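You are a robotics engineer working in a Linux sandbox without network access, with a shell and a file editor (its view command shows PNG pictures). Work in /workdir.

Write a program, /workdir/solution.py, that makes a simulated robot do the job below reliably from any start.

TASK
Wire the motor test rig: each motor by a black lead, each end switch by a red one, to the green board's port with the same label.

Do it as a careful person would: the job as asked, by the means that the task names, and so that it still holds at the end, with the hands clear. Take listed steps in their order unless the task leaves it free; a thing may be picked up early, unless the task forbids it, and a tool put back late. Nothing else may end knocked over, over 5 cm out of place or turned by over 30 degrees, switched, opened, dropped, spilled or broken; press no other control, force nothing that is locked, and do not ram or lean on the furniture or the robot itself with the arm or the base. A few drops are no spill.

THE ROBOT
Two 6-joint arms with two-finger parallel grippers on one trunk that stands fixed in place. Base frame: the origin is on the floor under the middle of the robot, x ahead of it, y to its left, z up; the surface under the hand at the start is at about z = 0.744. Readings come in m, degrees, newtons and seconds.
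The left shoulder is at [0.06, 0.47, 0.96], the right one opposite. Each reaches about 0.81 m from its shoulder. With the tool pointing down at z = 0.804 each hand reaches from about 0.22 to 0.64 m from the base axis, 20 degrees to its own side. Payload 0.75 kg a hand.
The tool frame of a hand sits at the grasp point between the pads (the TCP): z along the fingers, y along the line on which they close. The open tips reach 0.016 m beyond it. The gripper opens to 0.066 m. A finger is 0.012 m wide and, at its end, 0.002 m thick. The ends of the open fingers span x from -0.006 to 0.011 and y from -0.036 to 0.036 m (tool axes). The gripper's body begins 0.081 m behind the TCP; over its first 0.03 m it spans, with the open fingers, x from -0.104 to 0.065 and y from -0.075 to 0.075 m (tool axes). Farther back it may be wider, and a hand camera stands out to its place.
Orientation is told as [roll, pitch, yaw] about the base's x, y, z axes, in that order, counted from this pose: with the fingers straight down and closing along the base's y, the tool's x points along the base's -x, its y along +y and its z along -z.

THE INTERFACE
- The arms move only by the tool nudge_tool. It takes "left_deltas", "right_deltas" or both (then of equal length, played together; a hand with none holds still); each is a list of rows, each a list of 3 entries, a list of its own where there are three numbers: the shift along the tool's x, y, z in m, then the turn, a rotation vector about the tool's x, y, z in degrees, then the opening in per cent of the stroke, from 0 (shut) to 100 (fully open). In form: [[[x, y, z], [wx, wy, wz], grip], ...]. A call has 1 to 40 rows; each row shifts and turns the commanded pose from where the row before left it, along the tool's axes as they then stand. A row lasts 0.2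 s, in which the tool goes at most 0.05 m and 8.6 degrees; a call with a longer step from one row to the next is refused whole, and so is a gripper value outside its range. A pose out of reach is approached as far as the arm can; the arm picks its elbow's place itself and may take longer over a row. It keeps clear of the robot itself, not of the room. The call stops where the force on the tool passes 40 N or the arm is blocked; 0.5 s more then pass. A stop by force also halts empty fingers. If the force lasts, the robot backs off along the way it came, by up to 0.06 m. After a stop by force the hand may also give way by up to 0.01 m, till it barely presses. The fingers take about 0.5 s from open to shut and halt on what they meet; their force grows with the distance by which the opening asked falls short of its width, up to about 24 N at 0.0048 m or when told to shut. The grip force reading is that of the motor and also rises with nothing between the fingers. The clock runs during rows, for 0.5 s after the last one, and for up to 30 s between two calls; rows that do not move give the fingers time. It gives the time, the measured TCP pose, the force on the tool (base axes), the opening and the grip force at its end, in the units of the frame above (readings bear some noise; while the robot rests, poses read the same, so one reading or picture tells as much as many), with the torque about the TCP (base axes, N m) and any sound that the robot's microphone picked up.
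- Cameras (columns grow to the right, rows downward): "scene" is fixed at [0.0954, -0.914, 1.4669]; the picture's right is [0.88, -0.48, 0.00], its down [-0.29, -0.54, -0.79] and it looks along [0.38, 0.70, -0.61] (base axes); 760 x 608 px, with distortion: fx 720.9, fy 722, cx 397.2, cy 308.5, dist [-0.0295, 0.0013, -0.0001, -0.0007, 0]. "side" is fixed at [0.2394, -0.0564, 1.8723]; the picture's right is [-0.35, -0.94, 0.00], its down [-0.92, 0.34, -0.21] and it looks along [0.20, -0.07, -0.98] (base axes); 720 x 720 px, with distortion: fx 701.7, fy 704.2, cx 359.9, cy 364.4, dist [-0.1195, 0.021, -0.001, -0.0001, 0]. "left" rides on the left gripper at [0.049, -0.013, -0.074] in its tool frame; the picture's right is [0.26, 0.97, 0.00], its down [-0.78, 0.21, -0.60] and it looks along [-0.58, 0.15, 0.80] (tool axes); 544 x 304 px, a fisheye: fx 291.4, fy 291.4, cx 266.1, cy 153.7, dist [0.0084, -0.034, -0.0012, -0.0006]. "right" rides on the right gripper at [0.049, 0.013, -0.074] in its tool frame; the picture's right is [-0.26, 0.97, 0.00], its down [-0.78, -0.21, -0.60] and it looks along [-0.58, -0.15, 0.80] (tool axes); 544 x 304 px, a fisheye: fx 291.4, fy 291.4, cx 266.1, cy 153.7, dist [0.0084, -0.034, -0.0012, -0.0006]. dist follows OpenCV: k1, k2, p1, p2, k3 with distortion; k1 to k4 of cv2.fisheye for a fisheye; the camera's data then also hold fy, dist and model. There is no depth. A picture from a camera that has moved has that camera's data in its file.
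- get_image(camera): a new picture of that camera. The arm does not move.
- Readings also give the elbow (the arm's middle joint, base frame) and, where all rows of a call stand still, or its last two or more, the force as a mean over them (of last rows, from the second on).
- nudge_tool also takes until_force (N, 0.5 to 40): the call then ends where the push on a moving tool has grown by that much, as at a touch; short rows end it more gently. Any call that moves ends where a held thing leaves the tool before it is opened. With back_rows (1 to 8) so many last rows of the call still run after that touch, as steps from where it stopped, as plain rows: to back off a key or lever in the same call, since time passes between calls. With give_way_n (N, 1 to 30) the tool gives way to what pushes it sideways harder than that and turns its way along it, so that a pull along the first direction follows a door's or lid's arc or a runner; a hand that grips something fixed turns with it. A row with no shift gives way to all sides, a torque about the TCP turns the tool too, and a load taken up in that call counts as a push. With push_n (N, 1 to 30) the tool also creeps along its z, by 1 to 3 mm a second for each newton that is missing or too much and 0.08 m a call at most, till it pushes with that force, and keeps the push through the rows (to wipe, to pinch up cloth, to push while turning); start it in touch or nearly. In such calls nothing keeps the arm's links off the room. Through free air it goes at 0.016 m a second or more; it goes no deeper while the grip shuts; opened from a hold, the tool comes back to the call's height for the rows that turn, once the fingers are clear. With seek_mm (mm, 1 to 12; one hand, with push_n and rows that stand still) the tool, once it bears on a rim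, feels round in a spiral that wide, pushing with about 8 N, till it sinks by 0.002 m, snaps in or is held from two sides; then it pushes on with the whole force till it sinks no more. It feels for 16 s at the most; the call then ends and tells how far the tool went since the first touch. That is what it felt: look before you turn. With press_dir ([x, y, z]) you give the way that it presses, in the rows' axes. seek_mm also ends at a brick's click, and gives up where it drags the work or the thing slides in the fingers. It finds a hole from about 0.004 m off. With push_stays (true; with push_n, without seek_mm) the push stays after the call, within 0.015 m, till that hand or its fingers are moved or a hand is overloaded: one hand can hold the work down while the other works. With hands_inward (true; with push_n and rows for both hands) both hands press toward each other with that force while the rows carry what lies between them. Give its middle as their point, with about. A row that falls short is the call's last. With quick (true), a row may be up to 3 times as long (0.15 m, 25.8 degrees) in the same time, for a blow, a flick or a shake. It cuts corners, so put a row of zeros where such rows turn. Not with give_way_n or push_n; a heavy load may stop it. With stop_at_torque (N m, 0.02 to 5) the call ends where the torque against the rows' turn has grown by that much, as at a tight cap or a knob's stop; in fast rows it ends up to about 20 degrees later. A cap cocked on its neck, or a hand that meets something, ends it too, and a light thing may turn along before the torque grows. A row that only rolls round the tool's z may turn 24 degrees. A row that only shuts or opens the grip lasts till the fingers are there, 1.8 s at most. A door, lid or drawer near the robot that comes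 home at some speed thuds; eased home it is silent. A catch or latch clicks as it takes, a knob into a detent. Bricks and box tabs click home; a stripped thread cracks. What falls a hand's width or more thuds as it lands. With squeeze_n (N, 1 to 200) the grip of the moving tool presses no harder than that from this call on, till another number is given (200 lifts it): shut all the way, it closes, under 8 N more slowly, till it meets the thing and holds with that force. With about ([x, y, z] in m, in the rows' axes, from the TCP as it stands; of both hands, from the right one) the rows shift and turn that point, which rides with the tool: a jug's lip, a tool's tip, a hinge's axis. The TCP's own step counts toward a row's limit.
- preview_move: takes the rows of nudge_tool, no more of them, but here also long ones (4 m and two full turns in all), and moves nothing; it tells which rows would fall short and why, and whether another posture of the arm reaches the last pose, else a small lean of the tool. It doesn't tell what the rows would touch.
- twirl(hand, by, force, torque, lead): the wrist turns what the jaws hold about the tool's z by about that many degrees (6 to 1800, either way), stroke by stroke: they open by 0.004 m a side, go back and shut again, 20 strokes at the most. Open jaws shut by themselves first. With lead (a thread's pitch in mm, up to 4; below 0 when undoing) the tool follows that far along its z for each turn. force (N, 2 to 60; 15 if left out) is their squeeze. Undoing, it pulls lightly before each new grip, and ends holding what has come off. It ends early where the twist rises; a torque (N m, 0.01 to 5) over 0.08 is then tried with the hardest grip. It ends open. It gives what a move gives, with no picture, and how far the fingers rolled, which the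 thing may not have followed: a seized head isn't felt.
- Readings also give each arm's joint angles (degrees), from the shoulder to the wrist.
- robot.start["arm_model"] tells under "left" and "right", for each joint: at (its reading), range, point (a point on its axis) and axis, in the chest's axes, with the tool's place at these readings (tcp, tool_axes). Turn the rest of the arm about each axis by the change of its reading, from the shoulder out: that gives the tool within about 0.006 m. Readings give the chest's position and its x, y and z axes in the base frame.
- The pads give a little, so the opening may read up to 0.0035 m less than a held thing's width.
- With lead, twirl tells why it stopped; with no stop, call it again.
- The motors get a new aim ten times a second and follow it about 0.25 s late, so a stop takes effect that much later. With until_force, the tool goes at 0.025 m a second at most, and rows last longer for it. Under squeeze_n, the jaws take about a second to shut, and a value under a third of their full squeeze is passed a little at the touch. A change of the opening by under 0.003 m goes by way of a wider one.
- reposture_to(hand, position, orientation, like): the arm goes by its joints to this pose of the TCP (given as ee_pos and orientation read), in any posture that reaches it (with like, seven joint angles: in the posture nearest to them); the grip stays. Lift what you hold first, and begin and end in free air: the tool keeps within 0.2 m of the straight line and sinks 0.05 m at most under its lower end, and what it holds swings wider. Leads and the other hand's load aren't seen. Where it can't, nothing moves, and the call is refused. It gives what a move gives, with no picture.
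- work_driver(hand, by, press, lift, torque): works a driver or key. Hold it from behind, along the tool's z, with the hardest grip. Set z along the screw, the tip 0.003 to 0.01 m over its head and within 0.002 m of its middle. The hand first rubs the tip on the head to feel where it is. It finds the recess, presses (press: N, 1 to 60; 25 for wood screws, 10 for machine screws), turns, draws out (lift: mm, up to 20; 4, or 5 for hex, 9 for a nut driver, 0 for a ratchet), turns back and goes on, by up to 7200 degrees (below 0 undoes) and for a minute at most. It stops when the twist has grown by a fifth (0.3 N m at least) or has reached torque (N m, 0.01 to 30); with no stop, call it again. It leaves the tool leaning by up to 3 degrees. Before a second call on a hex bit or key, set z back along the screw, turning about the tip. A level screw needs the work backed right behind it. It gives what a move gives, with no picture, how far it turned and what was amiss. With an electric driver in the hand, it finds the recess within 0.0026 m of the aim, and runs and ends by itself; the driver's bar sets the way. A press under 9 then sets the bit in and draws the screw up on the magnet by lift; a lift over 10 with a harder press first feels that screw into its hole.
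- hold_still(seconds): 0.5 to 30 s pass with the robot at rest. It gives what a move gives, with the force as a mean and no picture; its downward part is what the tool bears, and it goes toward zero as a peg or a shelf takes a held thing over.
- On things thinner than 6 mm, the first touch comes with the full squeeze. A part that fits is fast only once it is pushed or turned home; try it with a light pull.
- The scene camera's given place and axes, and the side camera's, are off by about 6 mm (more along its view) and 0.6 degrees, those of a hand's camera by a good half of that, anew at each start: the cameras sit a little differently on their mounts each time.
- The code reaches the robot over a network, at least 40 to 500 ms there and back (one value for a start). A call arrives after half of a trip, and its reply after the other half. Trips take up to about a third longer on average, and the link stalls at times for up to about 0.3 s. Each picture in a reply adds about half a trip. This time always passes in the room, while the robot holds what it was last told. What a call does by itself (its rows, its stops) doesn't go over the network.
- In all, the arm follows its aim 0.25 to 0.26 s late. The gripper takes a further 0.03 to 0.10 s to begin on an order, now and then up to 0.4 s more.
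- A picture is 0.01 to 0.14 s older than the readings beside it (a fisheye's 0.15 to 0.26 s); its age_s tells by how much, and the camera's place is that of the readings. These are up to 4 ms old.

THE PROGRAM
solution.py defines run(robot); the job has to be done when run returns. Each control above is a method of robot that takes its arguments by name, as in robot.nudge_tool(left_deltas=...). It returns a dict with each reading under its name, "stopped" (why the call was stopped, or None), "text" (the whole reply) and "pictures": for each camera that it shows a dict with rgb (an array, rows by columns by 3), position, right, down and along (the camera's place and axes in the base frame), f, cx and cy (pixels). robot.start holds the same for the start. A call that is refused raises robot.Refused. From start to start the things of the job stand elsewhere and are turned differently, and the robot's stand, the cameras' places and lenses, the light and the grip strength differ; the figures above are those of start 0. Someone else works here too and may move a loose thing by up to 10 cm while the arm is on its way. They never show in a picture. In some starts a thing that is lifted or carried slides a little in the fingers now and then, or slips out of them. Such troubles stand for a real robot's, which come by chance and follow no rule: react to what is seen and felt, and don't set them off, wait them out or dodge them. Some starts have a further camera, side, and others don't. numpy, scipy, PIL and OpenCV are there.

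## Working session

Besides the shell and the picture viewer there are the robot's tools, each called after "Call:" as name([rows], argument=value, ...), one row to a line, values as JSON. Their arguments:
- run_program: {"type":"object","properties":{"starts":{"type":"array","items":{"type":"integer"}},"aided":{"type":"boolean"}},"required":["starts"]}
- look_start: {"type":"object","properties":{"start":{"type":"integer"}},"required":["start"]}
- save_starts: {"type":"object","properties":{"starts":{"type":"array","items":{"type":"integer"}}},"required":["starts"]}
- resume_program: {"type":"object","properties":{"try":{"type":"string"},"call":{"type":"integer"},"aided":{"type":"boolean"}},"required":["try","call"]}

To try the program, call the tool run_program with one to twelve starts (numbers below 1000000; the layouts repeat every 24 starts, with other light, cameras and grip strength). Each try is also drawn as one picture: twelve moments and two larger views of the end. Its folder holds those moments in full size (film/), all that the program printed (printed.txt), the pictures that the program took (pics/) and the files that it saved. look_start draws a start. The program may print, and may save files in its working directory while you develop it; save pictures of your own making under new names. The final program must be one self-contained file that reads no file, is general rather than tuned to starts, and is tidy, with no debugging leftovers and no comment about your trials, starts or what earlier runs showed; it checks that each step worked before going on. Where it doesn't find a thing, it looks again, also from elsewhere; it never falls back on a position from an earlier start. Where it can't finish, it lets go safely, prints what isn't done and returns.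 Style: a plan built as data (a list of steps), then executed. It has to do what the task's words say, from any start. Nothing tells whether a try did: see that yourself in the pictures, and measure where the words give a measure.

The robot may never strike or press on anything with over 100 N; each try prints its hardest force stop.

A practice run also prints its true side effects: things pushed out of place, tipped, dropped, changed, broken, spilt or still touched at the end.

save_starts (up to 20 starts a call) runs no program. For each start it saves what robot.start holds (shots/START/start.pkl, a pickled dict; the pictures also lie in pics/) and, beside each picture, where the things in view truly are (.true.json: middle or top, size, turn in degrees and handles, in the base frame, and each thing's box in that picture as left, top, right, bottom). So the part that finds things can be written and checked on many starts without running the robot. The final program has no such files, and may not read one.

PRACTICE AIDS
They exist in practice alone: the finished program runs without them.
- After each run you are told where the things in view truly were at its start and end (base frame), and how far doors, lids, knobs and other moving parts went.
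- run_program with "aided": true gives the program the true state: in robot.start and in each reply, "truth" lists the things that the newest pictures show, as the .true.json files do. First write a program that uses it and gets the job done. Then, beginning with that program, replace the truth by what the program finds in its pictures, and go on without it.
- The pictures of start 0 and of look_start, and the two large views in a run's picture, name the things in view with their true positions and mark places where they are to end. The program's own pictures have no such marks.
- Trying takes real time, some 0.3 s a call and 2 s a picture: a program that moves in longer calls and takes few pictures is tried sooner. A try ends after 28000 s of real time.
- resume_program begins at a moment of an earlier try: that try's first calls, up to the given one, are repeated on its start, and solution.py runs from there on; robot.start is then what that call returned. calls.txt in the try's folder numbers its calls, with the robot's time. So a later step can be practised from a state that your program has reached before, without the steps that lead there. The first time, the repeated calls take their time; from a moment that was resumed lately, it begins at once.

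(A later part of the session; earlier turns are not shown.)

```bash
cd /workdir && cat parts/p6_room.py && cat dev.py
```

```text
# ---------------------------------------------------------------- room for the hands
HAND_BOXES = [(-0.104, -0.03, 0.033, -0.16, -0.081), (-0.035, 0.03, 0.075, -0.111, -0.081),
              (0.03, 0.065, 0.026, -0.111, -0.06), (-0.04, 0.04, 0.04, -0.24, -0.111)]
HAND_POINTS = np.array([(x, y, z) for x0, x1, half, z0, z1 in HAND_BOXES for z in np.linspace(z0, z1, 9 if x0 > 0 else 2)
                        for x in np.linspace(x0, x1, 5) for y in np.linspace(-half, half, int(half / 0.009) + 1)])
FINGER_POINTS = np.vstack([FINGER_PARTS[0][:4] * (1 - s) + FINGER_PARTS[0][4:] * s for s in (0, 0.05, 0.1, 0.17, 0.25, 0.35, 0.5, 0.7, 1)]
                          + FINGER_PARTS[1:])
PLATFORM_X, PLATFORM_Z = 0.175, 0.83


def finger_points(gap):
    one = FINGER_POINTS + [0, gap / 2, 0]
    return np.vstack([one, one * [1, -1, 1]])


def spans(link, y, margin):
    """Whether the lead between these two ports passes that y of the rig."""
    ys = PORTS[list(link), 1]
    return (y > ys.min() - margin) & (y < ys.max() + margin)


def dome(link, grid):
    """The heights within which the lead between two ports stands, whichever way it leans."""
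    a, b = PORTS[list(link)] + BODY * UP
    share = (grid - a)[..., :2] @ (b - a)[:2] / np.sum((b - a)[:2] ** 2)
    chord = a + share[..., None] * (b - a)
    inside = 0.08 ** 2 * (1 - ((share - 0.5) / 0.6) ** 2) - np.sum((grid - chord)[..., :2] ** 2, -1)
    return np.where(inside > 0, chord[..., 2] + np.sqrt(np.abs(inside)), 0)


class Grasp:
    """A way to take a plug. A straight one holds it fit for plugging in; any other serves to move it."""
    def __init__(self, lean, twist, roll, spare, straight, back_to_front=False):
        self.twist, self.spare, self.straight = twist, spare, straight
        self.R = lying(0).T @ about(0, roll) @ tool(twist + (0 if back_to_front else 180), lean)
        self.pinch = np.array([-0.0015, 0, -0.0158 if straight else -0.0105])
        self.cost = abs(roll) / 8 + (0.014 - spare) * 150 + (abs(lean + 29) / 8 + abs(twist) / 7 if straight else abs(lean) / 40 + abs(twist) / 20)

    def pose(self, plug):
        return plug.pose @ Pose(self.R, self.pinch - self.R @ PINCH)

    def gap(self, plug):
        return SHAPES[plug.wide, False].width + self.spare + 0.02 * abs(math.sin(math.radians(self.twist)))


STRAIGHT_GRASPS = sorted((Grasp(lean, twist, roll, spare, True) for lean in (-35, -32, -29, -26, -23) for twist in (-10, 0, 10)
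                          for roll in (-12, -6, 0, 6, 12) for spare in (0.014, 0.008)), key=lambda grasp: grasp.cost)
PLAIN_GRASPS = [Grasp(lean, twist, 0, 0.014, True) for lean, twist in ((-29, 0), (-26, 10), (-26, -10))]
MOVING_GRASPS = sorted((Grasp(lean, twist, roll, spare, False, back) for lean in (-33, -20, 0, 20, 36) for twist in (-48, -35, -20, 0, 20, 35, 48)
                        for roll in (-14, 0, 14) for spare in (0.014, 0.008) for back in (False, True)), key=lambda grasp: grasp.cost)


class Room:
    """What the hands must keep clear of: the wall, the rig with its wiring, and the loose leads."""
    CELL, CORNER = 0.002, np.array([-0.16, -0.44])

    def __init__(self, rig, wall, filled=(), arches=(), plugs=()):
        self.rig, self.wall, self.plugs = rig, wall, plugs
        grid = plane_grid(self.CORNER[0], -self.CORNER[0], self.CORNER[1], -self.CORNER[1], 0, self.CELL)
        hard, soft = floor_height(grid).astype(np.float32), np.zeros(grid.shape[:2], np.float32)
        for port in filled:
            x, y = np.moveaxis(np.abs(grid[..., :2] - PORTS[port, :2]), -1, 0)
            hard[(x < 0.007) & (y < 0.01)] = PORTS[port, 2] + BODY + 0.006
            soft = np.maximum(soft, ((x < 0.11) & (y < 0.14) & (grid[..., 0] > -0.07)) * np.float32(PORTS[port, 2] + 0.07))
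        self.wiring = np.max([np.zeros_like(soft)] + [dome(link, grid) for link in arches], 0).astype(np.float32)
        grow = lambda heights, cells: cv2.dilate(heights, cv2.getStructuringElement(cv2.MORPH_ELLIPSE, (2 * cells + 1,) * 2))
        self.near, self.far = grow(hard, 1), np.maximum(grow(hard, 4), THICK)
        self.aloft = np.maximum(grow(np.maximum(np.maximum(hard, self.wiring) + 0.01, soft), 9), 0.022)

    def clearance(self, points, heights):
        """The least height of the points above a map."""
        P = self.rig.inv(points)
        i, j = np.clip((P[:, :2] - self.CORNER) / self.CELL + 0.5, 0, np.array(heights.shape) - 1).astype(int).T
        return float(np.min(P[:, 2] - heights[i, j]))

    def off_wall(self, pose):
        return self.wall - self.rig.inv(pose(np.vstack([HAND_POINTS, finger_points(0.04)])))[:, 0].max()

    def fits(self, pose):
        points = pose(HAND_POINTS)
        return (self.off_wall(pose) > 0.007 and self.clearance(points, self.far) > 0.004
                and not np.any((points[:, 0] < PLATFORM_X + 0.005) & (points[:, 2] < PLATFORM_Z + 0.005)))

    def loose_points(self, but=None):
        """Points on the tops of the loose plugs and of their leads."""
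        plugs = [plug for plug in self.plugs if plug is not but]
        leads = [plug.lead for plug in plugs if but is None or plug is not but.mate]
        leads = [lead[:-1] + s * np.diff(lead, axis=0) + LEAD_RADIUS * UP for lead in leads for s in (0, 0.33, 0.67)]
        return [np.vstack([np.zeros((0, 3))] + part) for part in ([plug.pose(np.vstack([plug.shape.top, plug.shape.nose])) for plug in plugs], leads)]

    @staticmethod
    def crowding(pose, gap, loose):
        """The cost of what lies under or between the fingers."""
        cost = 0.0
        for points, price in zip(loose, (7, 4)):
            x, y, z = pose.inv(points).T
            depth = PINCH[2] - z
            outside = np.max([-depth, -0.0006 - 0.36 * depth - x, x - 0.0089 - 0.2 * depth, np.abs(y) - gap / 2 - 0.0033 - 0.43 * depth], 0)
            cost += price * np.clip(1 - outside.min(initial=1) / 0.005, 0, 1.5)
        return cost

    def grasp_pose(self, side, plug, grasp):
        """The hand's pose for that grasp, or None where it has no room or is out of reach."""
        pose = grasp.pose(plug)
        if not within_reach(side, pose):
            return None
        lift = max(0.0005 - self.clearance(pose(finger_points(grasp.gap(plug))), self.near), 0)
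        pose = pose.shifted(lift * UP)
        return pose if lift < (0.0035 if grasp.straight else 0.0055) and self.fits(pose) else None

    def best_grasp(self, sides, plug, grasps, yaw=None):
        """The cheapest of the grasps, with the hand's yaw near the given one: its cost, the side and the grasp."""
        best, loose = (np.inf, None, None), self.loose_points(plug)
        sides = [side for side in sides if np.linalg.norm(plug.middle - SHOULDERS[side]) < 0.8]
        for grasp in grasps:
            for side in sides if grasp.cost < best[0] else ():
                pose = self.grasp_pose(side, plug, grasp)
                if pose and (yaw is None or abs(yaw_of(side, pose) - yaw) < 180):
                    cost = grasp.cost + self.crowding(pose, grasp.gap(plug), loose) + 200 * max(0.015 - self.off_wall(pose), 0)
                    cost += 400 * (pose.p[2] - grasp.pose(plug).p[2]) + 30 * max(stretch(side, pose) - 0.57, 0)
                    cost += 60 * max(-self.clearance(pose(HAND_POINTS), self.wiring), 0)
                    best = min(best, (cost, side, grasp), key=lambda option: option[0])
        return best

    def viewpoints(self, arm, point, distance):
        """Poses from which the arm's camera sees a point between its open fingers, each with its cost."""
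        ray, roll = unit(np.array([-0.012, 0, 0.02]) - arm.mount.p), joints_of(arm.side, arm.read)[5]
        for yaw, lean in itertools.product(range(-180, 180, 30), (-30, -20, -10, 0, 10, 20)):
            R = tool(yaw, lean)
            pose = Pose(R, point - R @ (arm.mount.p + distance * ray))
            back = 1.2 * max(-self.clearance(pose(finger_points(STROKE)), self.aloft), 0)
            pose = pose.shifted(-back * R @ ray)
            if within_reach(arm.side, pose) and self.fits(pose) and self.off_wall(pose) > 0.02:
                yield angle(R @ ray, -UP) / 10 + abs(joints_of(arm.side, pose)[5] - roll) / 90 + back / 0.02, pose

    def way(self, arm, goal, load):
        """Poses that lead straight up, over all that stands between, and straight down to the goal."""
        start = arm.goal
        roll = abs(joints_of(arm.side, start)[5] - joints_of(arm.side, goal)[5])
        count = int(max(np.linalg.norm(goal.p - start.p) / 0.025, roll / 7.5, angle(start.R[:, 2], goal.R[:, 2]) / 7.5)) + 1
        poses = [start] + arm.between(start, goal, count)
        points = np.vstack([HAND_POINTS, finger_points(arm.opening), load])
        for i, pose in enumerate(poses):
            margin = min(0.025, self.off_wall(start) + 0.01 * i, self.off_wall(goal) + 0.01 * (count - i))
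            poses[i] = pose.shifted(self.rig.R[:, 0] * min(self.off_wall(pose) - margin, 0))
        heights = [pose.p[2] + max(-self.clearance(pose(points), self.aloft), 0) for pose in poses]
        for i, pose in enumerate(poses):
            pose = pose.shifted((max(h - 0.012 * max(abs(i - j) - 1, 0) for j, h in enumerate(heights)) - pose.p[2]) * UP)
            for _ in range(12):
                q = joints_of(arm.side, pose)
                inward = unit((SHOULDERS[arm.side] - pose.p + HAND * pose.R[:, 2]) * [1, 1, 0])
                pose = pose.shifted(max(stretch(arm.side, pose) - 0.598, 0) * inward + 0.008 * UP * (q[4] < 12 or abs(q[3]) > 75))
            poses[i] = pose
        return poses + [goal]
"""dev harness: logs to log.txt, pictures with fits, state pickles for resume"""
import sys,time,pickle,os,traceback,functools
import numpy as np, cv2, core
from core import *
np.set_printoptions(precision=1,suppress=True,linewidth=220)
LOG=None; ST=dict(n=0,last=None,fits=[],depth=0,t=0,truth=None,t0=time.time())
def log(*a):
    global LOG
    if LOG is None: LOG=open('log.txt','w',buffering=1)
    print(*a,file=LOG)
def fmt(x):
    if isinstance(x,Pose): n=x.R[:,2]; return f'P{x.p*1000}b{np.degrees(np.arctan2(n[0],n[2])):.0f}'
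    if isinstance(x,Plug):
        n=x.pose.R[:,2]; return f"{'B' if x.wide else 'r'}{'e'*x.shape.on_edge}{CAL[0].rig().inv(x.middle)*1000}h{np.degrees(np.arctan2(n[1],n[0])):.0f}"
    if isinstance(x,Arm): return x.side
    if isinstance(x,(tuple,list)): return '('+','.join(fmt(y) for y in x)+')'
    if isinstance(x,float): return f'{x:.3g}'
    if isinstance(x,np.ndarray): return str(x*1000) if x.size==3 else 'arr'
    if callable(x): return 'price'
    return str(x)
CAL=[None]; LIMIT=[4200]
class Spy:
    def __init__(s,robot): s.robot=robot; s.start=robot.start; s.Refused=robot.Refused
    def __getattr__(s,name):
        if name.startswith('__'): raise AttributeError(name)
        def f(**k):
            if time.time()-ST['t0']>LIMIT[0] and name!='get_image': raise RuntimeError('watchdog')
            r=getattr(s.robot,name)(**k); ST['n']+=1; ST['truth']=r.get('truth') or ST['truth']; ST['t']=r.get('t',ST['t'])
            if r.get('heard') or r.get('stopped'): log(f"  ! #{ST['n']} {name} heard={r.get('heard')} stopped={str(r.get('stopped')).replace('it sank and bears again, or is held from two sides; the commanded pose is now t','sank').replace('stopped in ','')[:70]}",*[v for a,v in r.items() if 'went since' in a and 'stopped' not in a])
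            if name in('nudge_tool','reposture_to'):
                h=k.get('hand') or ('left' if 'left_deltas' in k else 'right')
                log(f"    #{ST['n']}",name[:3],h[0],len(k.get(h+'_deltas',[])),{a:b for a,b in k.items() if a in('push_n','squeeze_n','seek_mm')} or '',r[h+'_ee_pos'],r[h+'_orientation'],'F',r[h+'_wrist_force'],'op',r[h+'_opening'],'q',r[h+'_joint angles'][4:],'t',r['t'])
            return r
        return f
def flush():
    if ST['last']:
        n,v=ST['last']; cv2.imwrite(f'p{n:03d}.png',v.rgb[...,::-1]); im=cv2.resize(v.rgb,None,fx=2,fy=2,interpolation=cv2.INTER_CUBIC)
        for f in ST['fits']:
            for u,g,sh in zip(f.u,f.good,f.shown):
                if sh: cv2.circle(im,tuple(int(x) for x in np.round((u+.5)*2-.5)),1,(0,255,255) if g else (255,0,255),-1)
        if ST['fits']: cv2.imwrite(f'd{n:03d}.jpg',im[...,::-1])
        pickle.dump(slim(v),open(f'p{n:03d}.pkl','wb'))
    ST['last']=None; ST['fits']=[]
def slim(v): return dict(pose=v.pose,tool=v.tool,f=v.f,c=v.c,k=v.k,fingers=np.packbits(v.fingers),rig=CAL[0].rig(),truth=ST['truth'],n=v.n)
def loadview(d,n):
    s=pickle.load(open(f'{d}/p{n:03d}.pkl','rb')); rgb=cv2.imread(f'{d}/p{n:03d}.png')[...,::-1].copy(); R=s['pose'].R
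    v=View(dict(rgb=rgb,right=R[:,0],down=R[:,1],along=R[:,2],position=s['pose'].p,f=s['f'][0],fy=s['f'][1],cx=s['c'][0],cy=s['c'][1],dist=s['k'][:4],model='fisheye'))
    v.tool=s['tool']; v.fingers=np.unpackbits(s['fingers']).reshape(rgb.shape[:2]); v.blocked=np.maximum(v.rim,cv2.dilate(v.fingers,np.ones((5,5)))); v.rigpose=s['rig']; v.truth=s['truth']; v.n=n
    return v
def truth_near(p):
    c=[t for t in ST['truth'] or [] if 'plug' in t['name']]
    if not c: return ''
    t=min(c,key=lambda t:np.linalg.norm(np.array(t['centre'])-p)); return f"TRUE d{(np.array(t['centre'])-p)*1000} yaw {t['yaw']} tilt {t['tilt']}"
def ortho(S,step=0.001,x0=-0.1,x1=0.34,y0=-0.56,y1=0.56):
    g=plane_grid(x0,x1,y0,y1,0.004,step); P=S.rig(g); im=np.zeros(g.shape,np.float32); best=np.full(g.shape[:2],9.)
    for v in S.views:
        u=v.project(P); d=np.where(v.shows(u),np.linalg.norm(P-v.pose.p,axis=-1),9); m=d<best; im[m]=v.sample(u,v.rgb.astype(np.float32))[m]; best=np.minimum(best,d)
    im=np.ascontiguousarray(im[::-1,::-1].astype(np.uint8))
    def px(Q):
        q=S.rig.inv(Q); return np.round(np.stack([(y1-q[...,1])/step,(x1-q[...,0])/step],-1)).astype(np.int32)
    for k,p in enumerate(S.plugs):
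        c=(0,255,255) if p.wide else (255,255,0)
        cv2.line(im,tuple(px(p.middle)),tuple(px(p.pose([0,0,0.02]))),(0,0,255),1); cv2.putText(im,f'{k} {p.score:.2f}',tuple(px(p.middle)+[-20,-12]),0,0.4,c,1)
        for q in p.lead: cv2.circle(im,tuple(px(q)),1,tuple(int(x) for x in np.random.default_rng(min(k,S.plugs.index(p.mate)) if p.mate in S.plugs else k+50).integers(80,255,3)),-1)
    return im
def hook():
    def wrap(owner,name,after):
        f=getattr(owner,name)
        @functools.wraps(f)
        def g(*a,**k):
            r=f(*a,**k); after(r,*a); return r
        setattr(owner,name,g)
    def looked(v,arm,*a):
        flush(); v.n=ST['n']; ST['last']=(ST['n'],v)
        log(f"    #{ST['n']} look {arm.side[0]}",v.rig and f'{v.rig.count} {v.rig.share:.2f} s{v.rig.strain:.0f} {v.rig.moved[:3]*1000}','pinch',CAL[0].rig().inv(v.tool(PINCH))*1000)
    wrap(Arm,'look',looked)
    def inhand(f,v,shape,guess,*a):
        ST['fits'].append(f); h=v.tool.inv@f.pose; log(f"   held#{v.n} b{np.degrees(np.arctan2(h.R[0,2],h.R[2,2])):.0f} pinch{h.inv(PINCH)[::2]*1000} sc {f.score:.2f}",'EDGE'*shape.on_edge,f"(guess b{np.degrees(np.arctan2(guess.R[0,2],guess.R[2,2])):.0f} {guess.inv(PINCH)[::2]*1000})")
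    wrap(core,'plug_in_hand',inhand)
    def atrest(f,v,shape,guess,*a):
        ST['fits'].append(f); log(f'   rest#{v.n} {fmt(Plug(f.pose,f.model))} tilt{f.pose.R[2,1:]*57.3} moved{(f.pose.p-guess.p)*1000} sc {f.score:.2f}')
    wrap(core,'plug_at_rest',atrest)
    def surveyed(S,job,port):
        log(f"   survey s{ST['n']:03d} views {len(S.views)} plugs {len(S.plugs)} mated {sum(p.mate is not None for p in S.plugs)} wall {S.wall:.3f} minscore {min([p.score for p in S.plugs],default=0):.2f} norig {sum(v.rig is None for v in S.views)}",[(p.tether,fmt(p)) for p in S.plugs if p.tether is not None]); cv2.imwrite(f"s{ST['n']:03d}.jpg",ortho(S)[...,::-1])
        pickle.dump(dict(views=[v.n for v in S.views],plugs=[(p.pose,p.wide) for p in S.plugs]),open(f"s{ST['n']:03d}.pkl",'wb'))
    wrap(Job,'survey',surveyed)
    def settled(r,arm,goal,*a):
        log('     err',(arm.pose(PINCH)-goal(PINCH))*1000,'goal',CAL[0].rig().inv(goal(PINCH))*1000)
    wrap(Arm,'settle',settled)
    wrap(core,'break_in',lambda r,v,lead,c: log(f'   break#{v.n} at{CAL[0].rig().inv(c)[:2]*1000} from{CAL[0].rig().inv(lead[0])[:2]*1000} {r:.2f}'))
    wrap(core,'slot_lightness',lambda r,v,rig,port: r is not None and r<0.75 and log(f'   slot#{v.n} {port} {r:.2f}'))
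    ml=core.match_labels
    def labels(views,rig):
        r=ml(views,rig); log('   hues',len(views),np.array([np.degrees(np.angle(label_hue(views,rig,l))) for l in LABELS]),r)
        return r or (len(views)>3 and [(10,5),(11,4),(6,0),(7,2),(8,1),(9,3)])
    core.match_labels=labels
    for name in 'advance choose next_move pick grip pivot plug_in set_down read_labels check_ports draw_out'.split():
        def make(name,f):
            def g(self,*a):
                if name=='advance':
                    pickle.dump({k:v for k,v in self.__dict__.items() if k not in('robot','arms')}|dict(arms={s:{k:v for k,v in x.__dict__.items() if k!='robot'} for s,x in self.arms.items()}),open(f"st{ST['n']:03d}.pkl",'wb'))
                if name not in('choose','next_move','grip'): log(f"> #{ST['n']} {name}{fmt(a[:1] if name=='plug_in' else a)}",f"t={ST['t']:.0f} real={time.time()-ST['t0']:.0f} filled={sorted(self.filled)}" if name=='advance' else '')
                try: r=f(self,*a)
                except Trouble as e:
                    log(f"< #{ST['n']} {name} TROUBLE {e}"); ST['troubles']=ST.get('troubles',0)+(name=='advance')
                    if ST['troubles']>=ST.get('most',99): raise RuntimeError('too many troubles')
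                    raise
                if r is not None: log(f"< {name} {fmt(r)}")
                if name=='grip': h=self.hold; log('   grasp',h.arm.side,f'swing{swing_of(h.pose):.0f} tw{a[3]} roll{np.degrees(h.taken.R[2,1]):.0f}','op',h.arm.opening)
                if name=='check_ports': log('   filled',sorted(self.filled))
                if name=='read_labels': log('   links',self.links)
                return r
            return g
        if hasattr(Job,name): setattr(Job,name,make(name,getattr(Job,name)))
def start(robot,state=None):
    hook(); r=Spy(robot)
    if state:
        r.start=robot.hold_still(seconds=0.5); ST['n']=int(state[-7:-4])+1
    job=Job(r)
    if state:
        d=pickle.load(open(state,'rb'))
        for s,x in d.pop('arms').items(): job.arms[s].__dict__.update(x)
        job.__dict__.update(d)
    CAL[0]=job.calibration
    return job
def finish(job):
    flush()
    for c in ('scene','side'):
        try: cv2.imwrite(f'end_{c}.jpg',job.robot.get_image(camera=c)['pictures'][c]['rgb'][...,::-1])
        except Exception: pass
    print('filled',len(job.filled),f"t={ST['t']:.0f} real={time.time()-ST['t0']:.0f} cpu={time.process_time():.0f}")
def play(robot,state=None,goes=26,most=99):
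    ST['most']=most
    import threading; t=threading.Timer(LIMIT[0]+200,lambda: os._exit(3)); t.daemon=True; t.start()
    job=start(robot,state); job.goes_left=goes; core.print=log
    try:
        if not state: job.execute(PREPARATION)
        job.wanted=[]; job.execute(wiring_plan(job.links))
    except Exception: log(traceback.format_exc()); print(traceback.format_exc()[-300:])
    finish(job)
```

```bash
cd /workdir && sed -n 1,290p parts/p7_job.py
```

```text
# ---------------------------------------------------------------- the job
STEEPEST = 33  # degrees off upright at which a plug's tip still catches in a slot
REACH = {wide: length - 0.065 for wide, length in Survey.LENGTH.items()}  # of a half-wired lead over the table
NO_LOAD = np.zeros((0, 3))


class Trouble(Exception):
    """Something didn't work as it should; the job looks again and has another go."""


def swing_of(held):
    """The angle between the fingers and a plug with this pose in the tool's frame."""
    return math.degrees(math.atan2(held.R[0, 2], held.R[2, 2]))


def held_at(swing, depth=0.016):
    return Pose(about(1, swing), PINCH + about(1, swing) @ [0, 0, depth])


def swung(held, swing):
    return held.turned(about(1, swing - swing_of(held)), PINCH - [0, 0, 0.004])


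class Hold:
    """A plug in a hand: how it was taken, and its pose in the tool's frame."""
    def __init__(self, arm, plug, twist):
        self.arm, self.plug, self.taken = arm, plug, arm.pose
        self.pose, self.heading = arm.pose.inv @ plug.pose, bearing(plug.pose.R[:, 2]) + twist

    @property
    def load(self):
        return self.pose(self.plug.shape.points)

    @property
    def tip(self):
        return self.pose([0, 0, NOSE])


class Job:
    def __init__(self, robot):
        self.robot, self.calibration = robot, Calibration(0, 0, 0)
        self.arms = {side: Arm(robot, side, self.calibration) for side in SIDES}
        self.parked = dict.fromkeys(SIDES, False)
        self.wall, self.room, self.hold = 0.3, None, None
        self.links, self.partner, self.wanted, self.filled = [], {}, [], set()
        self.bystanders, self.shunned, self.tally, self.goes_left = [], [], collections.Counter(), 60

    @property
    def rig(self):
        return self.calibration.rig()

    @property
    def arches(self):
        return [link for link in self.links if self.filled.issuperset(link)]

    def towards(self, port):
        """Which way along the rig a port lies from its partner: 1 or -1."""
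        return np.sign(PORTS[port, 1] - PORTS[self.partner[port], 1])

    # ---- moving about
    def travel(self, arm, goal, gap=None):
        for other in self.arms.values():
            if other is not arm and not self.parked[other.side]:
                self.park(other)
        self.parked[arm.side] = False
        self.move(arm, goal, gap)

    def move(self, arm, goal, gap=None):
        arm.anchor()
        load = self.hold.load if self.hold and self.hold.arm is arm else NO_LOAD
        if not arm.go(*self.room.way(arm, goal, load), gap=gap, rest=1):
            raise Trouble(arm.reply["stopped"])

    def park(self, arm):
        self.move(arm, Pose(tool(), SHOULDERS[arm.side] * [0, 1.1, 0] + [0.28, 0, 1.05]), gap=STROKE)
        self.parked[arm.side] = True

    def station(self, side, x, y, z):
        """A pose at or behind this place of the rig's frame from which the hand's camera looks ahead and down."""
        poses = (self.rig @ Pose(tool(0, min(130 * back - 10, 0)), [x - back, y, z]) for back in np.arange(0, 0.2, 0.01))
        return next((pose for pose in poses if within_reach(side, pose)), None)

    def pictures(self, ys, x=0.0, z=0.24):
        """Pictures from above these places along the rig, each by the nearer arm."""
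        views = []
        for side in sorted(SIDES, key=lambda side: self.parked[side]):
            sign, arm = np.sign(SHOULDERS[side][1]), self.arms[side]
            for y in sorted(ys, key=lambda y: sign * y):
                pose = self.station(side, x, y, z)
                if pose and sign * self.rig([0, y, 0])[1] >= 0:
                    self.travel(arm, pose, gap=STROKE)
                    views.append(arm.look())
        return views

    def look_closely(self, point):
        options = [(cost + 2 * self.parked[side], arm, pose) for side, arm in self.arms.items()
                   for cost, pose in self.room.viewpoints(arm, point, 0.12)]
        if options:
            _, arm, pose = min(options, key=lambda option: option[0])
            self.travel(arm, pose, gap=STROKE)
            return arm.look()

    # ---- getting to know the place
    def find_rig(self):
        pictures = self.robot.start["pictures"]
        for arm in self.arms.values():
            arm.find_mount(pictures[arm.side])
        x, y, yaw, score = locate_rig([View(picture) for picture in pictures.values()])
        self.calibration.x[:3] = x, y, yaw
        self.room = Room(self.rig, self.wall)
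        for arm in self.arms.values():
            self.park(arm)

    def calibrate(self, side):
        arm, sign, seen = self.arms[side], np.sign(SHOULDERS[side][1]), 0
        for yaw, lean, x, z in ((0, 0, -0.04, 0.24), (70, -15, 0, 0.18), (-70, -15, 0, 0.18), (0, 0, -0.06, 0.2), (-40, 0, -0.04, 0.26), (40, 0, -0.04, 0.16)):
            poses = (self.rig @ Pose(tool(sign * yaw, lean), [x, sign * y, z]) for y in np.arange(0.1, 0.5, 0.01))
            self.travel(arm, next(pose for pose in poses if sign * pose.p[1] > 0.05 and within_reach(side, pose)), gap=STROKE)
            seen += arm.look().rig is not None
            if seen == 3:
                return
        raise Trouble("the %s hand's camera doesn't make out the rig" % side)

    def read_labels(self):
        views = []
        for ys in ((-0.18, 0.18), (-0.27, -0.06, 0.06, 0.27)):
            views += self.pictures(ys, x=-0.06)
            self.links = match_labels(views, self.rig)
            if self.links:
                self.partner = {a: b for link in self.links for a, b in (link, link[::-1])}
                return
        raise Trouble("the labels aren't made out")

    def survey(self, port):
        """Looks over the table, from more places where plugs are missing, above all the one for this port."""
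        views, tethers = [], {other: -self.towards(other) for other in self.filled if self.partner[other] not in self.filled}
        for count, x, z in ((8, 0.0, 0.24), (7, 0.06, 0.21), (5, -0.08, 0.24)):
            views += self.pictures((np.arange(count) - (count - 1) / 2) * 0.135, x, z)
            self.wall = find_wall(views[:8], self.rig)
            survey = Survey(views, self.rig, self.wall, self.filled)
            for wide in (False, True):
                survey.pair(wide, {other: way for other, way in tethers.items() if WIDE[other] == wide}, self.bystanders)
            self.room = Room(self.rig, self.wall, self.filled, self.arches, survey.plugs)
            if self.partner[port] in tethers:
                if survey.hanging_on(self.partner[port]):
                    break
            elif count < 8 or len(survey.plugs) + len(self.filled) >= len(PORTS):
                break
        return survey

    def lead_on_top(self, survey, plug):
        """A plug of the lead that most surely lies on this plug's lead, and how surely, from 0 to 1."""
        signs = [(0.0, None)] + [(0.4, other) for other in survey.plugs_on(plug)]
        for point, other in survey.crossings(plug):
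            view = next((view for spot, view in survey.close_views if np.linalg.norm(spot - point) < 0.02), None)
            view = view or self.look_closely(point) or survey.best_views(point)[0]
            survey.close_views.append((point, view))
            lower = np.nan_to_num(break_in(view, plug.lead, point) - break_in(view, other.lead, point))
            signs.append((min(lower / 0.25, 1), other))
        return max(signs, key=lambda sign: sign[0])[::-1]

    def check_ports(self):
        """Looks which ports have a plug in them."""
        for arm in self.arms.values():
            arm.heard = ""
        signs = {port: [] for port in self.filled}
        for ys in ((-0.25, -0.13, -0.04, 0.04, 0.13, 0.25), (-0.29, -0.2, -0.09, 0, 0.09, 0.2, 0.29)):
            for view in self.pictures(ys, x=-0.04, z=0.2):
                for port, seen in signs.items():
                    lightness = slot_lightness(view, self.rig, port)
                    seen += [] if lightness is None else [lightness]
            if all(signs.values()):
                break
        self.filled = {port for port, seen in signs.items() if not seen or np.mean(seen) > 0.55}

    # ---- the hand's poses at a port: it leans over the near side, where no lead can loop round it
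    def hand_at(self, tip, lean, held):
        """The hand's pose that brings the tip of a plug which is held like this to a point in the rig's frame."""
        return self.rig @ Pose(tool(0, lean - swing_of(held)), tip) @ Pose(p=[0, 0, -NOSE]) @ held.inv

    def doorway(self, port):
        """A high and a low point on the tip's way down to a port, on the near side of any wiring there."""
        roofed = any(port not in link and self.filled.intersection(link) and spans(link, PORTS[port, 1], 0.03) for link in self.links)
        return PORTS[port] + ([(-0.04, 0, 0.1), (-0.04, 0, 0.035)] if roofed else [(-0.015, 0, 0.05), (-0.015, 0, 0.03)])

    def leans(self, side, port, held):
        """The leans, rising, at which this arm can bring such a plug's tip into the port, and the lean for pressing it home."""
        def takes(tip, lean, held):
            pose = self.hand_at(tip, lean, held)
            return within_reach(side, pose, 125) and self.calibration.joints(side, pose)[4] > 9 and self.room.fits(pose)

        tips = np.vstack([self.doorway(port), PORTS[port] + [(-0.01, 0, 0.005), (0, 0, -0.002)]])
        leans = [lean for lean in range(10, 43, 2) if lean < max(swing_of(held) + 1, 11) and all(takes(tip, lean, held) for tip in tips)]
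        leans = [lean for i, lean in enumerate(leans) if lean == leans[0] + 2 * i]
        last = max((lean for lean in leans if lean <= 36 and takes(PORTS[port] - NOSE * UP, lean, swung(held, lean))), default=None)
        return (leans, last) if last else ([], None)

    def pluggers(self, port):
        """The arms that can plug into the port."""
        leans = {side: max(self.leans(side, port, held_at(62))[0], default=0) for side in SIDES}
        return [side for side in SIDES if leans[side] >= max(min(max(leans.values()), 34), 10)]

    # ---- choosing
    def unwinding_yaw(self, plug, port):
        """The yaw from which the hand brings the plug to the port without winding the lead round the fingers."""
        chord = bearing(plug.middle - (plug.lead[-1] if plug.tether is None else self.rig(PORTS[plug.tether])))
        return chord + wrapped(bearing(plug.pose.R[:, 2]) - chord) - 180 * self.towards(port)

    def failures(self, plug):
        return sum(np.linalg.norm(plug.middle - spot) < 0.015 for spot in self.shunned)

    def way_to_take(self, plug, port):
        """The cost, side and grasp for getting this plug on its way to the port, or without a port for moving it."""
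        straight = (np.inf, None, None)
        if port is not None and not plug.shape.on_edge:
            cost, side, grasp = self.room.best_grasp(self.pluggers(port), plug, STRAIGHT_GRASPS, self.unwinding_yaw(plug, port))
            straight = (cost + 3 * self.failures(plug), side, grasp)
        if straight[0] < 5:
            return straight
        cost, side, grasp = self.room.best_grasp(SIDES, plug, MOVING_GRASPS)
        return min(straight, (cost + 6, side, grasp), key=lambda option: option[0])

    def takes_straight(self, sides, spot, heading, wide, port):
        """Whether one of these arms could take a plug that lay like this straight to the port."""
        R = lying(math.radians(heading))
        ghost = Plug(Pose(R, spot + 0.01 * R[:, 2]), SHAPES[wide, False])
        ghost.lead = [spot - 0.3 * R[:, 2]]
        poses = ((side, self.room.grasp_pose(side, ghost, grasp)) for side in sides for grasp in PLAIN_GRASPS)
        return any(pose and abs(yaw_of(side, pose) - self.unwinding_yaw(ghost, port)) < 180 for side, pose in poses)

    def natural_port(self, plug):
        """The free port that a loose plug would best go to."""
        y, tail = self.rig.inv([plug.middle, plug.lead[-1]])[:, 1]
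        ports = [port for port in self.partner if WIDE[port] == plug.wide and port not in self.filled]
        return min(ports, key=lambda port: abs(y - 1.4 * PORTS[port, 1]) + (self.towards(port) * (y - tail) < 0))

    def detour(self, leads, links):
        """How far, along the rig, these leads lie from these pairs of ports when they are shared out best."""
        ys = [self.rig.inv(lead.lead)[:, 1].mean() for lead in leads]
        ys += [np.nan] * (len(links) - len(ys))
        return min(np.nansum([abs(y - 1.6 * PORTS[list(link), 1].mean()) for y, link in zip(order, links)]) for order in itertools.permutations(ys, len(links)))

    def tail_cost(self, plug, port, tail):
        """How badly the lead's other end comes to lie once the plug is in the port: slack, or close to the plank."""
        at, (head, tail) = PORTS[port, :2], self.rig.inv([plug.middle, tail])[:, :2]
        gap, reach = np.linalg.norm(tail - at), REACH[plug.wide]
        track = np.linspace(tail, head, 60)
        along = track[np.argmax(np.linalg.norm(track - at, axis=1) <= max(reach, np.linalg.norm(head - at) + 1e-6))]
        x = (along[0] + at[0] + (tail - at)[0] * min(reach / gap, 1)) / 2
        return max(reach - 0.01 - gap, 0) / 0.01 + max(0.135 - x, 0) / 0.01

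    def choose(self, survey, port):
        """The loose plug to begin this port's lead with, and a plug of any lead that lies on that one."""
        wide, link = WIDE[port], next(link for link in self.links if port in link)
        leads = [lead for lead in survey.leads() if lead.wide == wide]
        links = [other for other in self.links if WIDE[other[0]] == wide and not self.filled.intersection(other)]
        options, best = [], (np.inf, None, None)
        for plug in (plug for plug in survey.plugs if plug.wide == wide and plug.tether is None):
            detour = self.detour([lead for lead in leads if lead not in (plug, plug.mate)], [other for other in links if other != link])
            cost = (detour + self.detour([plug], [link]) - self.detour(leads, links)) / 0.04 + 10 * (plug.mate is None) + 3 * self.failures(plug)
            cost += 40 * (unit(plug.middle - plug.lead[-1])[1] * self.towards(port) < -0.3)
            options.append((cost + min(self.tail_cost(plug, port, plug.lead[-1]), 4), plug))
        for cost, plug in sorted(options, key=lambda option: option[0]):
            cost += self.way_to_take(plug, port)[0] if cost < best[0] else 0
            if cost < best[0]:
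                top, sureness = self.lead_on_top(survey, plug)
                best = min(best, (cost + 10 * sureness, plug, top if sureness > 0.2 else None), key=lambda option: option[0])
        if best[1] is None:
            raise Trouble("no lead can be taken")
        return best[1:]

    def uncrossing(self, top, plug):
        """The end of the upper lead to move off the plug's lead, and the price of each spot for it."""
        under = finely(np.vstack([plug.middle, plug.lead] + ([plug.mate.middle] if plug.mate else [])), 0.004)

        def price(end, spot):
            gap = gaps_between(finely(np.vstack([spot, end.lead[-len(end.lead) // 4:]]), 0.004), under).min()
            slack = Survey.LENGTH[end.wide] - np.linalg.norm(spot - end.lead[-1])
            return 40 * (gap < 0.004) + 12 * max(1 - gap / 0.035, 0) + max(slack, 0) / 0.01

        def cost(end):
            spots = (self.rig([x, y, 0]) for x, y in self.spots(end))
            return self.way_to_take(end, None)[0] + 3 * self.failures(end) + min(price(end, spot) + np.linalg.norm(spot - end.middle) / 0.08 for spot in spots)

        end = min(filter(None, (top, top.mate)), key=cost)
        return end, functools.partial(price, end)

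    def next_move(self, survey, port):
        """The plug to take next and the port it is meant for; with a price of spots where it is only to be laid elsewhere."""
        plug, top = self.choose(survey, port)
```

```bash
cd /workdir && sed -n 290,580p parts/p7_job.py
```

```text
        plug, top = self.choose(survey, port)
        if top and self.tally["uncrossed", port] < 4:
            self.tally["uncrossed", port] += 1
            end, price = self.uncrossing(top, plug)
            return end, self.natural_port(end), price
        if plug.mate and self.tail_cost(plug, port, plug.mate.middle) > 2.5 and self.tally["laid out", port] < 2:
            self.tally["laid out", port] += 1
            slack = lambda spot: max(Survey.LENGTH[plug.wide] - np.linalg.norm(spot - plug.middle), 0)
            return plug.mate, self.partner[port], lambda spot: 2 * self.tail_cost(plug, port, spot) + slack(spot) / 0.01
        return plug, port, None

    # ---- handling a plug
    def look_at_lying(self, arm, plug, within):
        fit = plug_at_rest(arm.look(), plug.shape, plug.pose, within)
        if fit.score > 0.5:
            plug.pose, plug.shape = fit.pose, fit.model
        return fit.score > 0.5

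    def pick(self, plug, port):
        """Takes the plug after two closer looks; tells whether it is held fit for plugging into the port."""
        for _ in range(3):
            _, side, first = self.way_to_take(plug, port)
            if first is None:
                raise Trouble("the plug can't be reached")
            arm = self.arms[side]
            self.travel(arm, first.pose(plug).shifted(0.06 * UP), gap=0.045)
            if not self.look_at_lying(arm, plug, 0.009) and not self.failures(plug):
                raise Trouble("the plug isn't where it was seen")
            alike = [other for other in (STRAIGHT_GRASPS if first.straight else MOVING_GRASPS) if np.linalg.norm(rotvec(other.R.T @ first.R)) < 0.35]
            grasp = self.room.best_grasp([side], plug, alike, yaw_of(side, arm.pose))[2]
            if grasp:
                break
        else:
            raise Trouble("there is no room to take the plug")
        goal = self.room.grasp_pose(side, plug, grasp)
        arm.settle(goal.shifted(0.02 * UP), tries=1)
        self.look_at_lying(arm, plug, 0.003)
        arm.grip = 100 * grasp.gap(plug) / STROKE
        self.grip(arm, plug, self.room.grasp_pose(side, plug, grasp) or goal, grasp.twist)
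        return grasp.straight and not plug.shape.on_edge

    def grip(self, arm, plug, pose, twist):
        """Shuts the fingers at that pose and lifts the plug; their opening tells how it lies between them."""
        if not arm.settle(pose):
            raise Trouble(arm.reply["stopped"])
        arm.go(gap=0, rest=4)
        self.hold = Hold(arm, plug, twist)
        if not arm.shift(0.02 * UP, 0.025 * UP, step=0.015, rest=1) or arm.opening < 0.007:
            raise Trouble("the fingers hold no plug")
        plug.shape = min((SHAPES[plug.wide, on_edge] for on_edge in (False, True)), key=lambda shape: abs(arm.opening + 0.001 - shape.width))

    def look_at_held(self, slide, swing, doubt=0.0):
        """Finds how the held plug sits in the fingers; with doubt, it must fit that much better than as it was thought to sit."""
        hold, arm, plug = self.hold, self.hold.arm, self.hold.plug
        if abs(arm.opening + 0.001 - plug.shape.width) > 0.0014:
            raise Trouble("the fingers don't hold the plug by its sides")
        view, guess = arm.look(), Pose(about(1, swing_of(hold.pose)), hold.pose.p * [1, 0, 1])
        fit = plug_in_hand(view, plug.shape, guess, slide, swing)
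        if fit.score < 0.5:
            fit = max(fit, plug_in_hand(view, plug.shape, guess, 0.008, 24), key=lambda other: other.score - 0.06 * (other is not fit))
        if fit.score < 0.35 and not doubt:
            raise Trouble("the held plug isn't made out")
        if not doubt or fit.score > doubt + edge_scores(view, plug.shape, view.tool @ hold.pose, np.zeros((1, 3)))[0]:
            hold.pose = view.tool.inv @ fit.pose
        x, _, z = hold.pose.inv(PINCH)
        if not (-0.023 < z < -0.007 and abs(x) < plug.shape.thick / 2 + 0.002):
            raise Trouble("the plug sits badly in the fingers")

    def let_go(self, gap, away):
        arm, self.hold = self.hold.arm, None
        arm.go(gap=gap, rest=3, squeeze_n=200)
        arm.shift(0.02 * away, 0.03 * away, step=0.015, rest=1)

    @contextlib.contextmanager
    def before_port(self, arm, port, held, gap=None):
        """Brings the hand down to a port's doorway, leaning it on the way, and afterwards out by the same way."""
        (high, low), (leans, _) = self.doorway(port), self.leans(arm.side, port, held)
        if not leans:
            raise Trouble("the port is out of the arm's reach")
        way = [self.hand_at(high, lean, held) for lean in leans] + [self.hand_at(low, leans[-1], held)]
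        self.travel(arm, way[0], gap)
        try:
            if not arm.go(*way[1:], step=0.025, rest=1):
                raise Trouble(arm.reply["stopped"])
            yield
        finally:
            arm.anchor()
            arm.go(*way[::-1], step=0.025)

    def pivot(self, tip, lean, end_tip, end_lean, swing):
        """Sets the plug's tip down at a point, where it catches, and swings the plug about it between the eased fingers."""
        hold, arm = self.hold, self.hold.arm
        above = np.r_[tip[:2], tip[2] + 0.0055 + max(floor_height(tip - [0.008, 0, 0]) - tip[2] - 0.002, 0)]
        arm.settle(self.hand_at(above + [-0.008, 0, 0.002], lean, hold.pose), tries=1)
        arm.settle(self.hand_at(above, lean, hold.pose), tries=1)
        arm.look()
        arm.settle(self.hand_at(above - 0.001 * UP, lean, hold.pose), within=0.001, tries=2, point=hold.tip)
        arm.settle(self.hand_at(tip, lean, hold.pose), within=0.001, tries=3, point=hold.tip, step=0.003)
        arm.go(squeeze_n=5, rest=2)
        hold.pose = swung(hold.pose, swing)
        arm.settle(self.hand_at(end_tip, end_lean, hold.pose), tries=3, step=0.002)
        arm.go(squeeze_n=200, rest=3)

    def plug_in(self, port):
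        """Sets the held plug upright in the port's slot, if need be first against the socket's back, and pushes it till it snaps."""
        hold, arm, slot = self.hold, self.hold.arm, PORTS[port]
        self.look_at_held(0.0036, 8)
        with self.before_port(arm, port, hold.pose):
            self.look_at_held(0.0012, 4, doubt=0.12)
            for _ in range(4):
                (leans, last), snaps = self.leans(arm.side, port, hold.pose), arm.heard.count("snap")
                if leans and swing_of(hold.pose) - leans[-1] < STEEPEST:
                    self.pivot(slot - 0.002 * UP, leans[-1], slot - 0.005 * UP, last, last)
                    arm.go(rest=5, push_n=14, seek_mm=4, press_dir=(-UP @ arm.aim.R).tolist())
                elif leans and floor_height(slot + [0.02, 0, 0]) < slot[2] - 0.005:
                    self.pivot(slot + [0.0145, 0, -0.007], leans[-1], slot + [0.0115, 0, -0.007], last, last + 12)
                else:
                    raise Trouble("the plug lies too flat in the fingers")
                if arm.heard.count("snap") > snaps:
                    self.filled.add(port)
                    self.room = Room(self.rig, self.wall, self.filled, self.arches)
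                    return self.let_go(hold.plug.shape.width + 0.01, -arm.pose.R[:, 2])
                arm.shift(0.015 * UP + 0.003 * self.rig.R[:, 0], 0.02 * UP, step=0.01, rest=1)
                arm.anchor()
                self.look_at_held(0.0048, 16)
            raise Trouble("the plug doesn't snap into the port")

    def draw_out(self, port):
        """Takes a plug out of its port again, to lay its lead out afresh; gives the price of each spot for it."""
        sides, shape = self.pluggers(port), SHAPES[WIDE[port], False]
        if not sides:
            raise Trouble("the port is out of reach")
        arm, lean = self.arms[sides[0]], self.leans(sides[0], port, held_at(62))[1]
        held = held_at(lean, 0.011)
        seated = lambda back: self.hand_at(PORTS[port] - NOSE * UP, lean, held) @ Pose(p=[0, 0, -back])
        with self.before_port(arm, port, held, gap=shape.width + 0.012):
            arm.settle(seated(0.025), tries=2)
            arm.look()
            self.grip(arm, Plug(seated(0) @ held, shape), seated(0), 0)
            self.filled.discard(port)
        self.hold.taken, self.hold.heading = Pose(self.rig.R @ tool(0, -28), self.hold.taken.p), 180
        far = self.rig([0.22, PORTS[port, 1] + 0.2 * self.towards(port), 0])
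        return lambda spot: np.linalg.norm(spot - far) / 0.015

    def spots(self, plug):
        """Places in the rig's frame where a plug may be laid."""
        ys = self.rig.inv(plug.middle)[1] + np.arange(-0.3, 0.31, 0.025)
        return [(x, y) for x in np.arange(0.125, self.wall - 0.05, 0.02) for y in ys if abs(y) < 0.5]

    def set_down(self, port, price):
        """Lays the held plug flat on a free and cheap spot, if possible so that it can be taken straight to the port."""
        hold, arm, plug = self.hold, self.hold.arm, self.hold.plug
        loose, sides, options = self.room.loose_points(plug), self.pluggers(port), []
        for x, y in self.spots(plug):
            spot = self.rig([x, y, THICK / 2])
            cost = np.linalg.norm(spot - plug.middle) / 0.08 + max((plug.middle - spot) @ plug.pose.R[:, 2], 0) / 0.04 + price(spot)
            for points, fine, near in zip(loose, (8, 3), (0.04, 0.028)):
                cost += fine * (np.linalg.norm(points - spot, axis=1).min(initial=1) < near)
            cost += 3 * any(np.linalg.norm(spot - other) < 0.03 for other in self.shunned)
            if plug.tether is not None:
                gap = np.linalg.norm(PORTS[plug.tether, :2] - [x, y]) - REACH[plug.wide]
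                cost += max(gap - 0.025, 0) / 0.004 + max(-gap - 0.02, 0) / 0.015
            chord = bearing(spot - plug.lead[-1]) if len(plug.lead) else 70 * self.towards(port)
            options += [(cost + abs(spin) / 50 + abs(wrapped(hold.heading + spin - chord)) / 30, spot, spin) for spin in range(-140, 141, 20)]
        best, rolls = (np.inf, hold.taken.shifted(0.01 * UP), hold.heading), (45, -45) if plug.shape.on_edge else (0,)
        for (cost, spot, spin), roll in itertools.product(sorted(options, key=lambda option: option[0]), rolls):
            if cost > best[0]:
                break
            heading = hold.heading + spin
            R = about(2, heading) @ about(0, roll) @ about(2, -hold.heading) @ hold.taken.R
            goal = Pose(R, spot - R @ PINCH)
            goal = goal.shifted((TABLE_Z + 0.0015 - goal(np.vstack([hold.load, finger_points(0.03)]))[:, 2].min()) * UP)
            if within_reach(arm.side, goal) and self.room.fits(goal) and abs(yaw_of(arm.side, goal) - yaw_of(arm.side, hold.taken) - spin) < 180:
                missed = sum(not self.takes_straight(sides, spot, heading + off, plug.wide, port) for off in (-17, 0, 17))
                cost += missed * (3 + 6 * abs(self.rig.inv(spot)[1] - PORTS[port, 1])) + 60 * max(-self.room.clearance(goal(HAND_POINTS), self.room.wiring), 0)
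                best = min(best, (cost, goal, heading), key=lambda option: option[0])
        _, goal, heading = best
        high = 0.11 if plug.tether is None else 0.03
        above = goal.shifted(high * (UP - 0.4 * lying(math.radians(heading))[:, 2]))
        try:
            arm.anchor()
            arm.shift(max(TABLE_Z + high - arm.pose(PINCH)[2], 0) * UP)
            self.travel(arm, above if self.room.fits(above) else goal.shifted(high * UP))
            arm.go(goal.shifted(0.015 * UP), step=0.02, rest=1)
            arm.settle(goal, tries=2)
        finally:
            self.let_go(0.036, UP)

    # ---- the steps of the plan
    def advance(self, port):
        """One go at filling a port: its plug is plugged in, or a plug is laid where it serves better."""
        survey, tether, price = self.survey(port), self.partner[port], None
        if tether in self.filled:
            self.tally["tries", port] += 1
            plug = survey.hanging_on(tether)
        else:
            plug, port, price = self.next_move(survey, port)
        self.bystanders = [other.middle for other in survey.plugs if other.tether is None and plug not in (other, other.mate)]
        try:
            if tether in self.filled and (plug is None or self.tally["tries", port] > 5 or self.way_to_take(plug, port)[2] is None):
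                self.tally["tries", port], self.tally["laid out", tether], port = 0, 0, tether
                price = self.draw_out(tether)
            elif self.pick(plug, None if price else port):
                self.plug_in(port)
        except Trouble:
            self.shunned += [plug.middle] if plug else []
            raise
        finally:
            if self.hold and self.hold.arm.opening > 0.002:
                self.set_down(port, price or (lambda spot: 0))
            elif self.hold:
                self.let_go(0.036, UP)

    def fill(self, *ports):
        """Goes on till these ports have their plugs, and so have all that were filled before."""
        self.wanted += ports
        while not self.filled.issuperset(self.wanted):
            if self.goes_left == 0:
                raise Trouble("too many goes have failed")
            self.goes_left -= 1
            try:
                self.advance(next(port for port in self.wanted if port not in self.filled))
            except Trouble as trouble:
                print("Another go is needed:", trouble)
            if any("pop" in arm.heard for arm in self.arms.values()):
                self.check_ports()

    def verify(self):
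        """Looks at all ports, and fills those again that have lost their plug."""
        self.check_ports()
        while not self.filled.issuperset(self.wanted):
            self.fill()
            self.check_ports()

    def clear_hands(self):
        for arm in self.arms.values():
            self.park(arm)

    def give_up(self):
        """Lays down what is held and takes the hands out of the way, as far as that still works."""
        with contextlib.suppress(Trouble, self.robot.Refused):
            if self.hold:
                self.set_down(self.natural_port(self.hold.plug), lambda spot: 0)
        with contextlib.suppress(Trouble, self.robot.Refused):
            if self.room:
                self.clear_hands()

    def execute(self, plan):
        for step, *arguments in plan:
            getattr(self, step)(*arguments)


def port_name(port):
    x, y, _ = PORTS[port]
    kind = "board's" if port < len(BOARD_PORTS) else "motor's" if WIDE[port] else "switch's"
    return "the %s port %.0f mm %s of the rig's middle" % (kind, 1000 * abs(y), "left" if y > 0 else "right")


PREPARATION = [("find_rig",), ("calibrate", "left"), ("calibrate", "right"), ("read_labels",)]


def wiring_plan(links):
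    """The steps that wire these pairs of a part's port and the board's port.

    The red leads come first, as the black ones will stand in front of their ports; both begin at the board,
    so that neither has to pass the other. The black leads follow from the middle outwards, each from its motor."""
    red = [link for link in links if not WIDE[link[0]]]
    black = sorted((link for link in links if WIDE[link[0]]), key=lambda link: abs(PORTS[link[0], 1]))
    ports = [board for _, board in red] + [switch for switch, _ in red[::-1]] + [port for link in black for port in link]
    return [("fill", port) for port in ports] + [("verify",), ("clear_hands",)]


def run(robot):
    job = Job(robot)
    try:
        job.execute(PREPARATION)
        job.execute(wiring_plan(job.links))
    except (Trouble, robot.Refused) as trouble:
        print("Stopping:", trouble)
        job.give_up()
    missing = [port for port in range(len(PORTS)) if port not in job.filled]
    print("Not done: no plug is in " + ", ".join(map(port_name, missing)) if missing else "All six leads are wired.")
```

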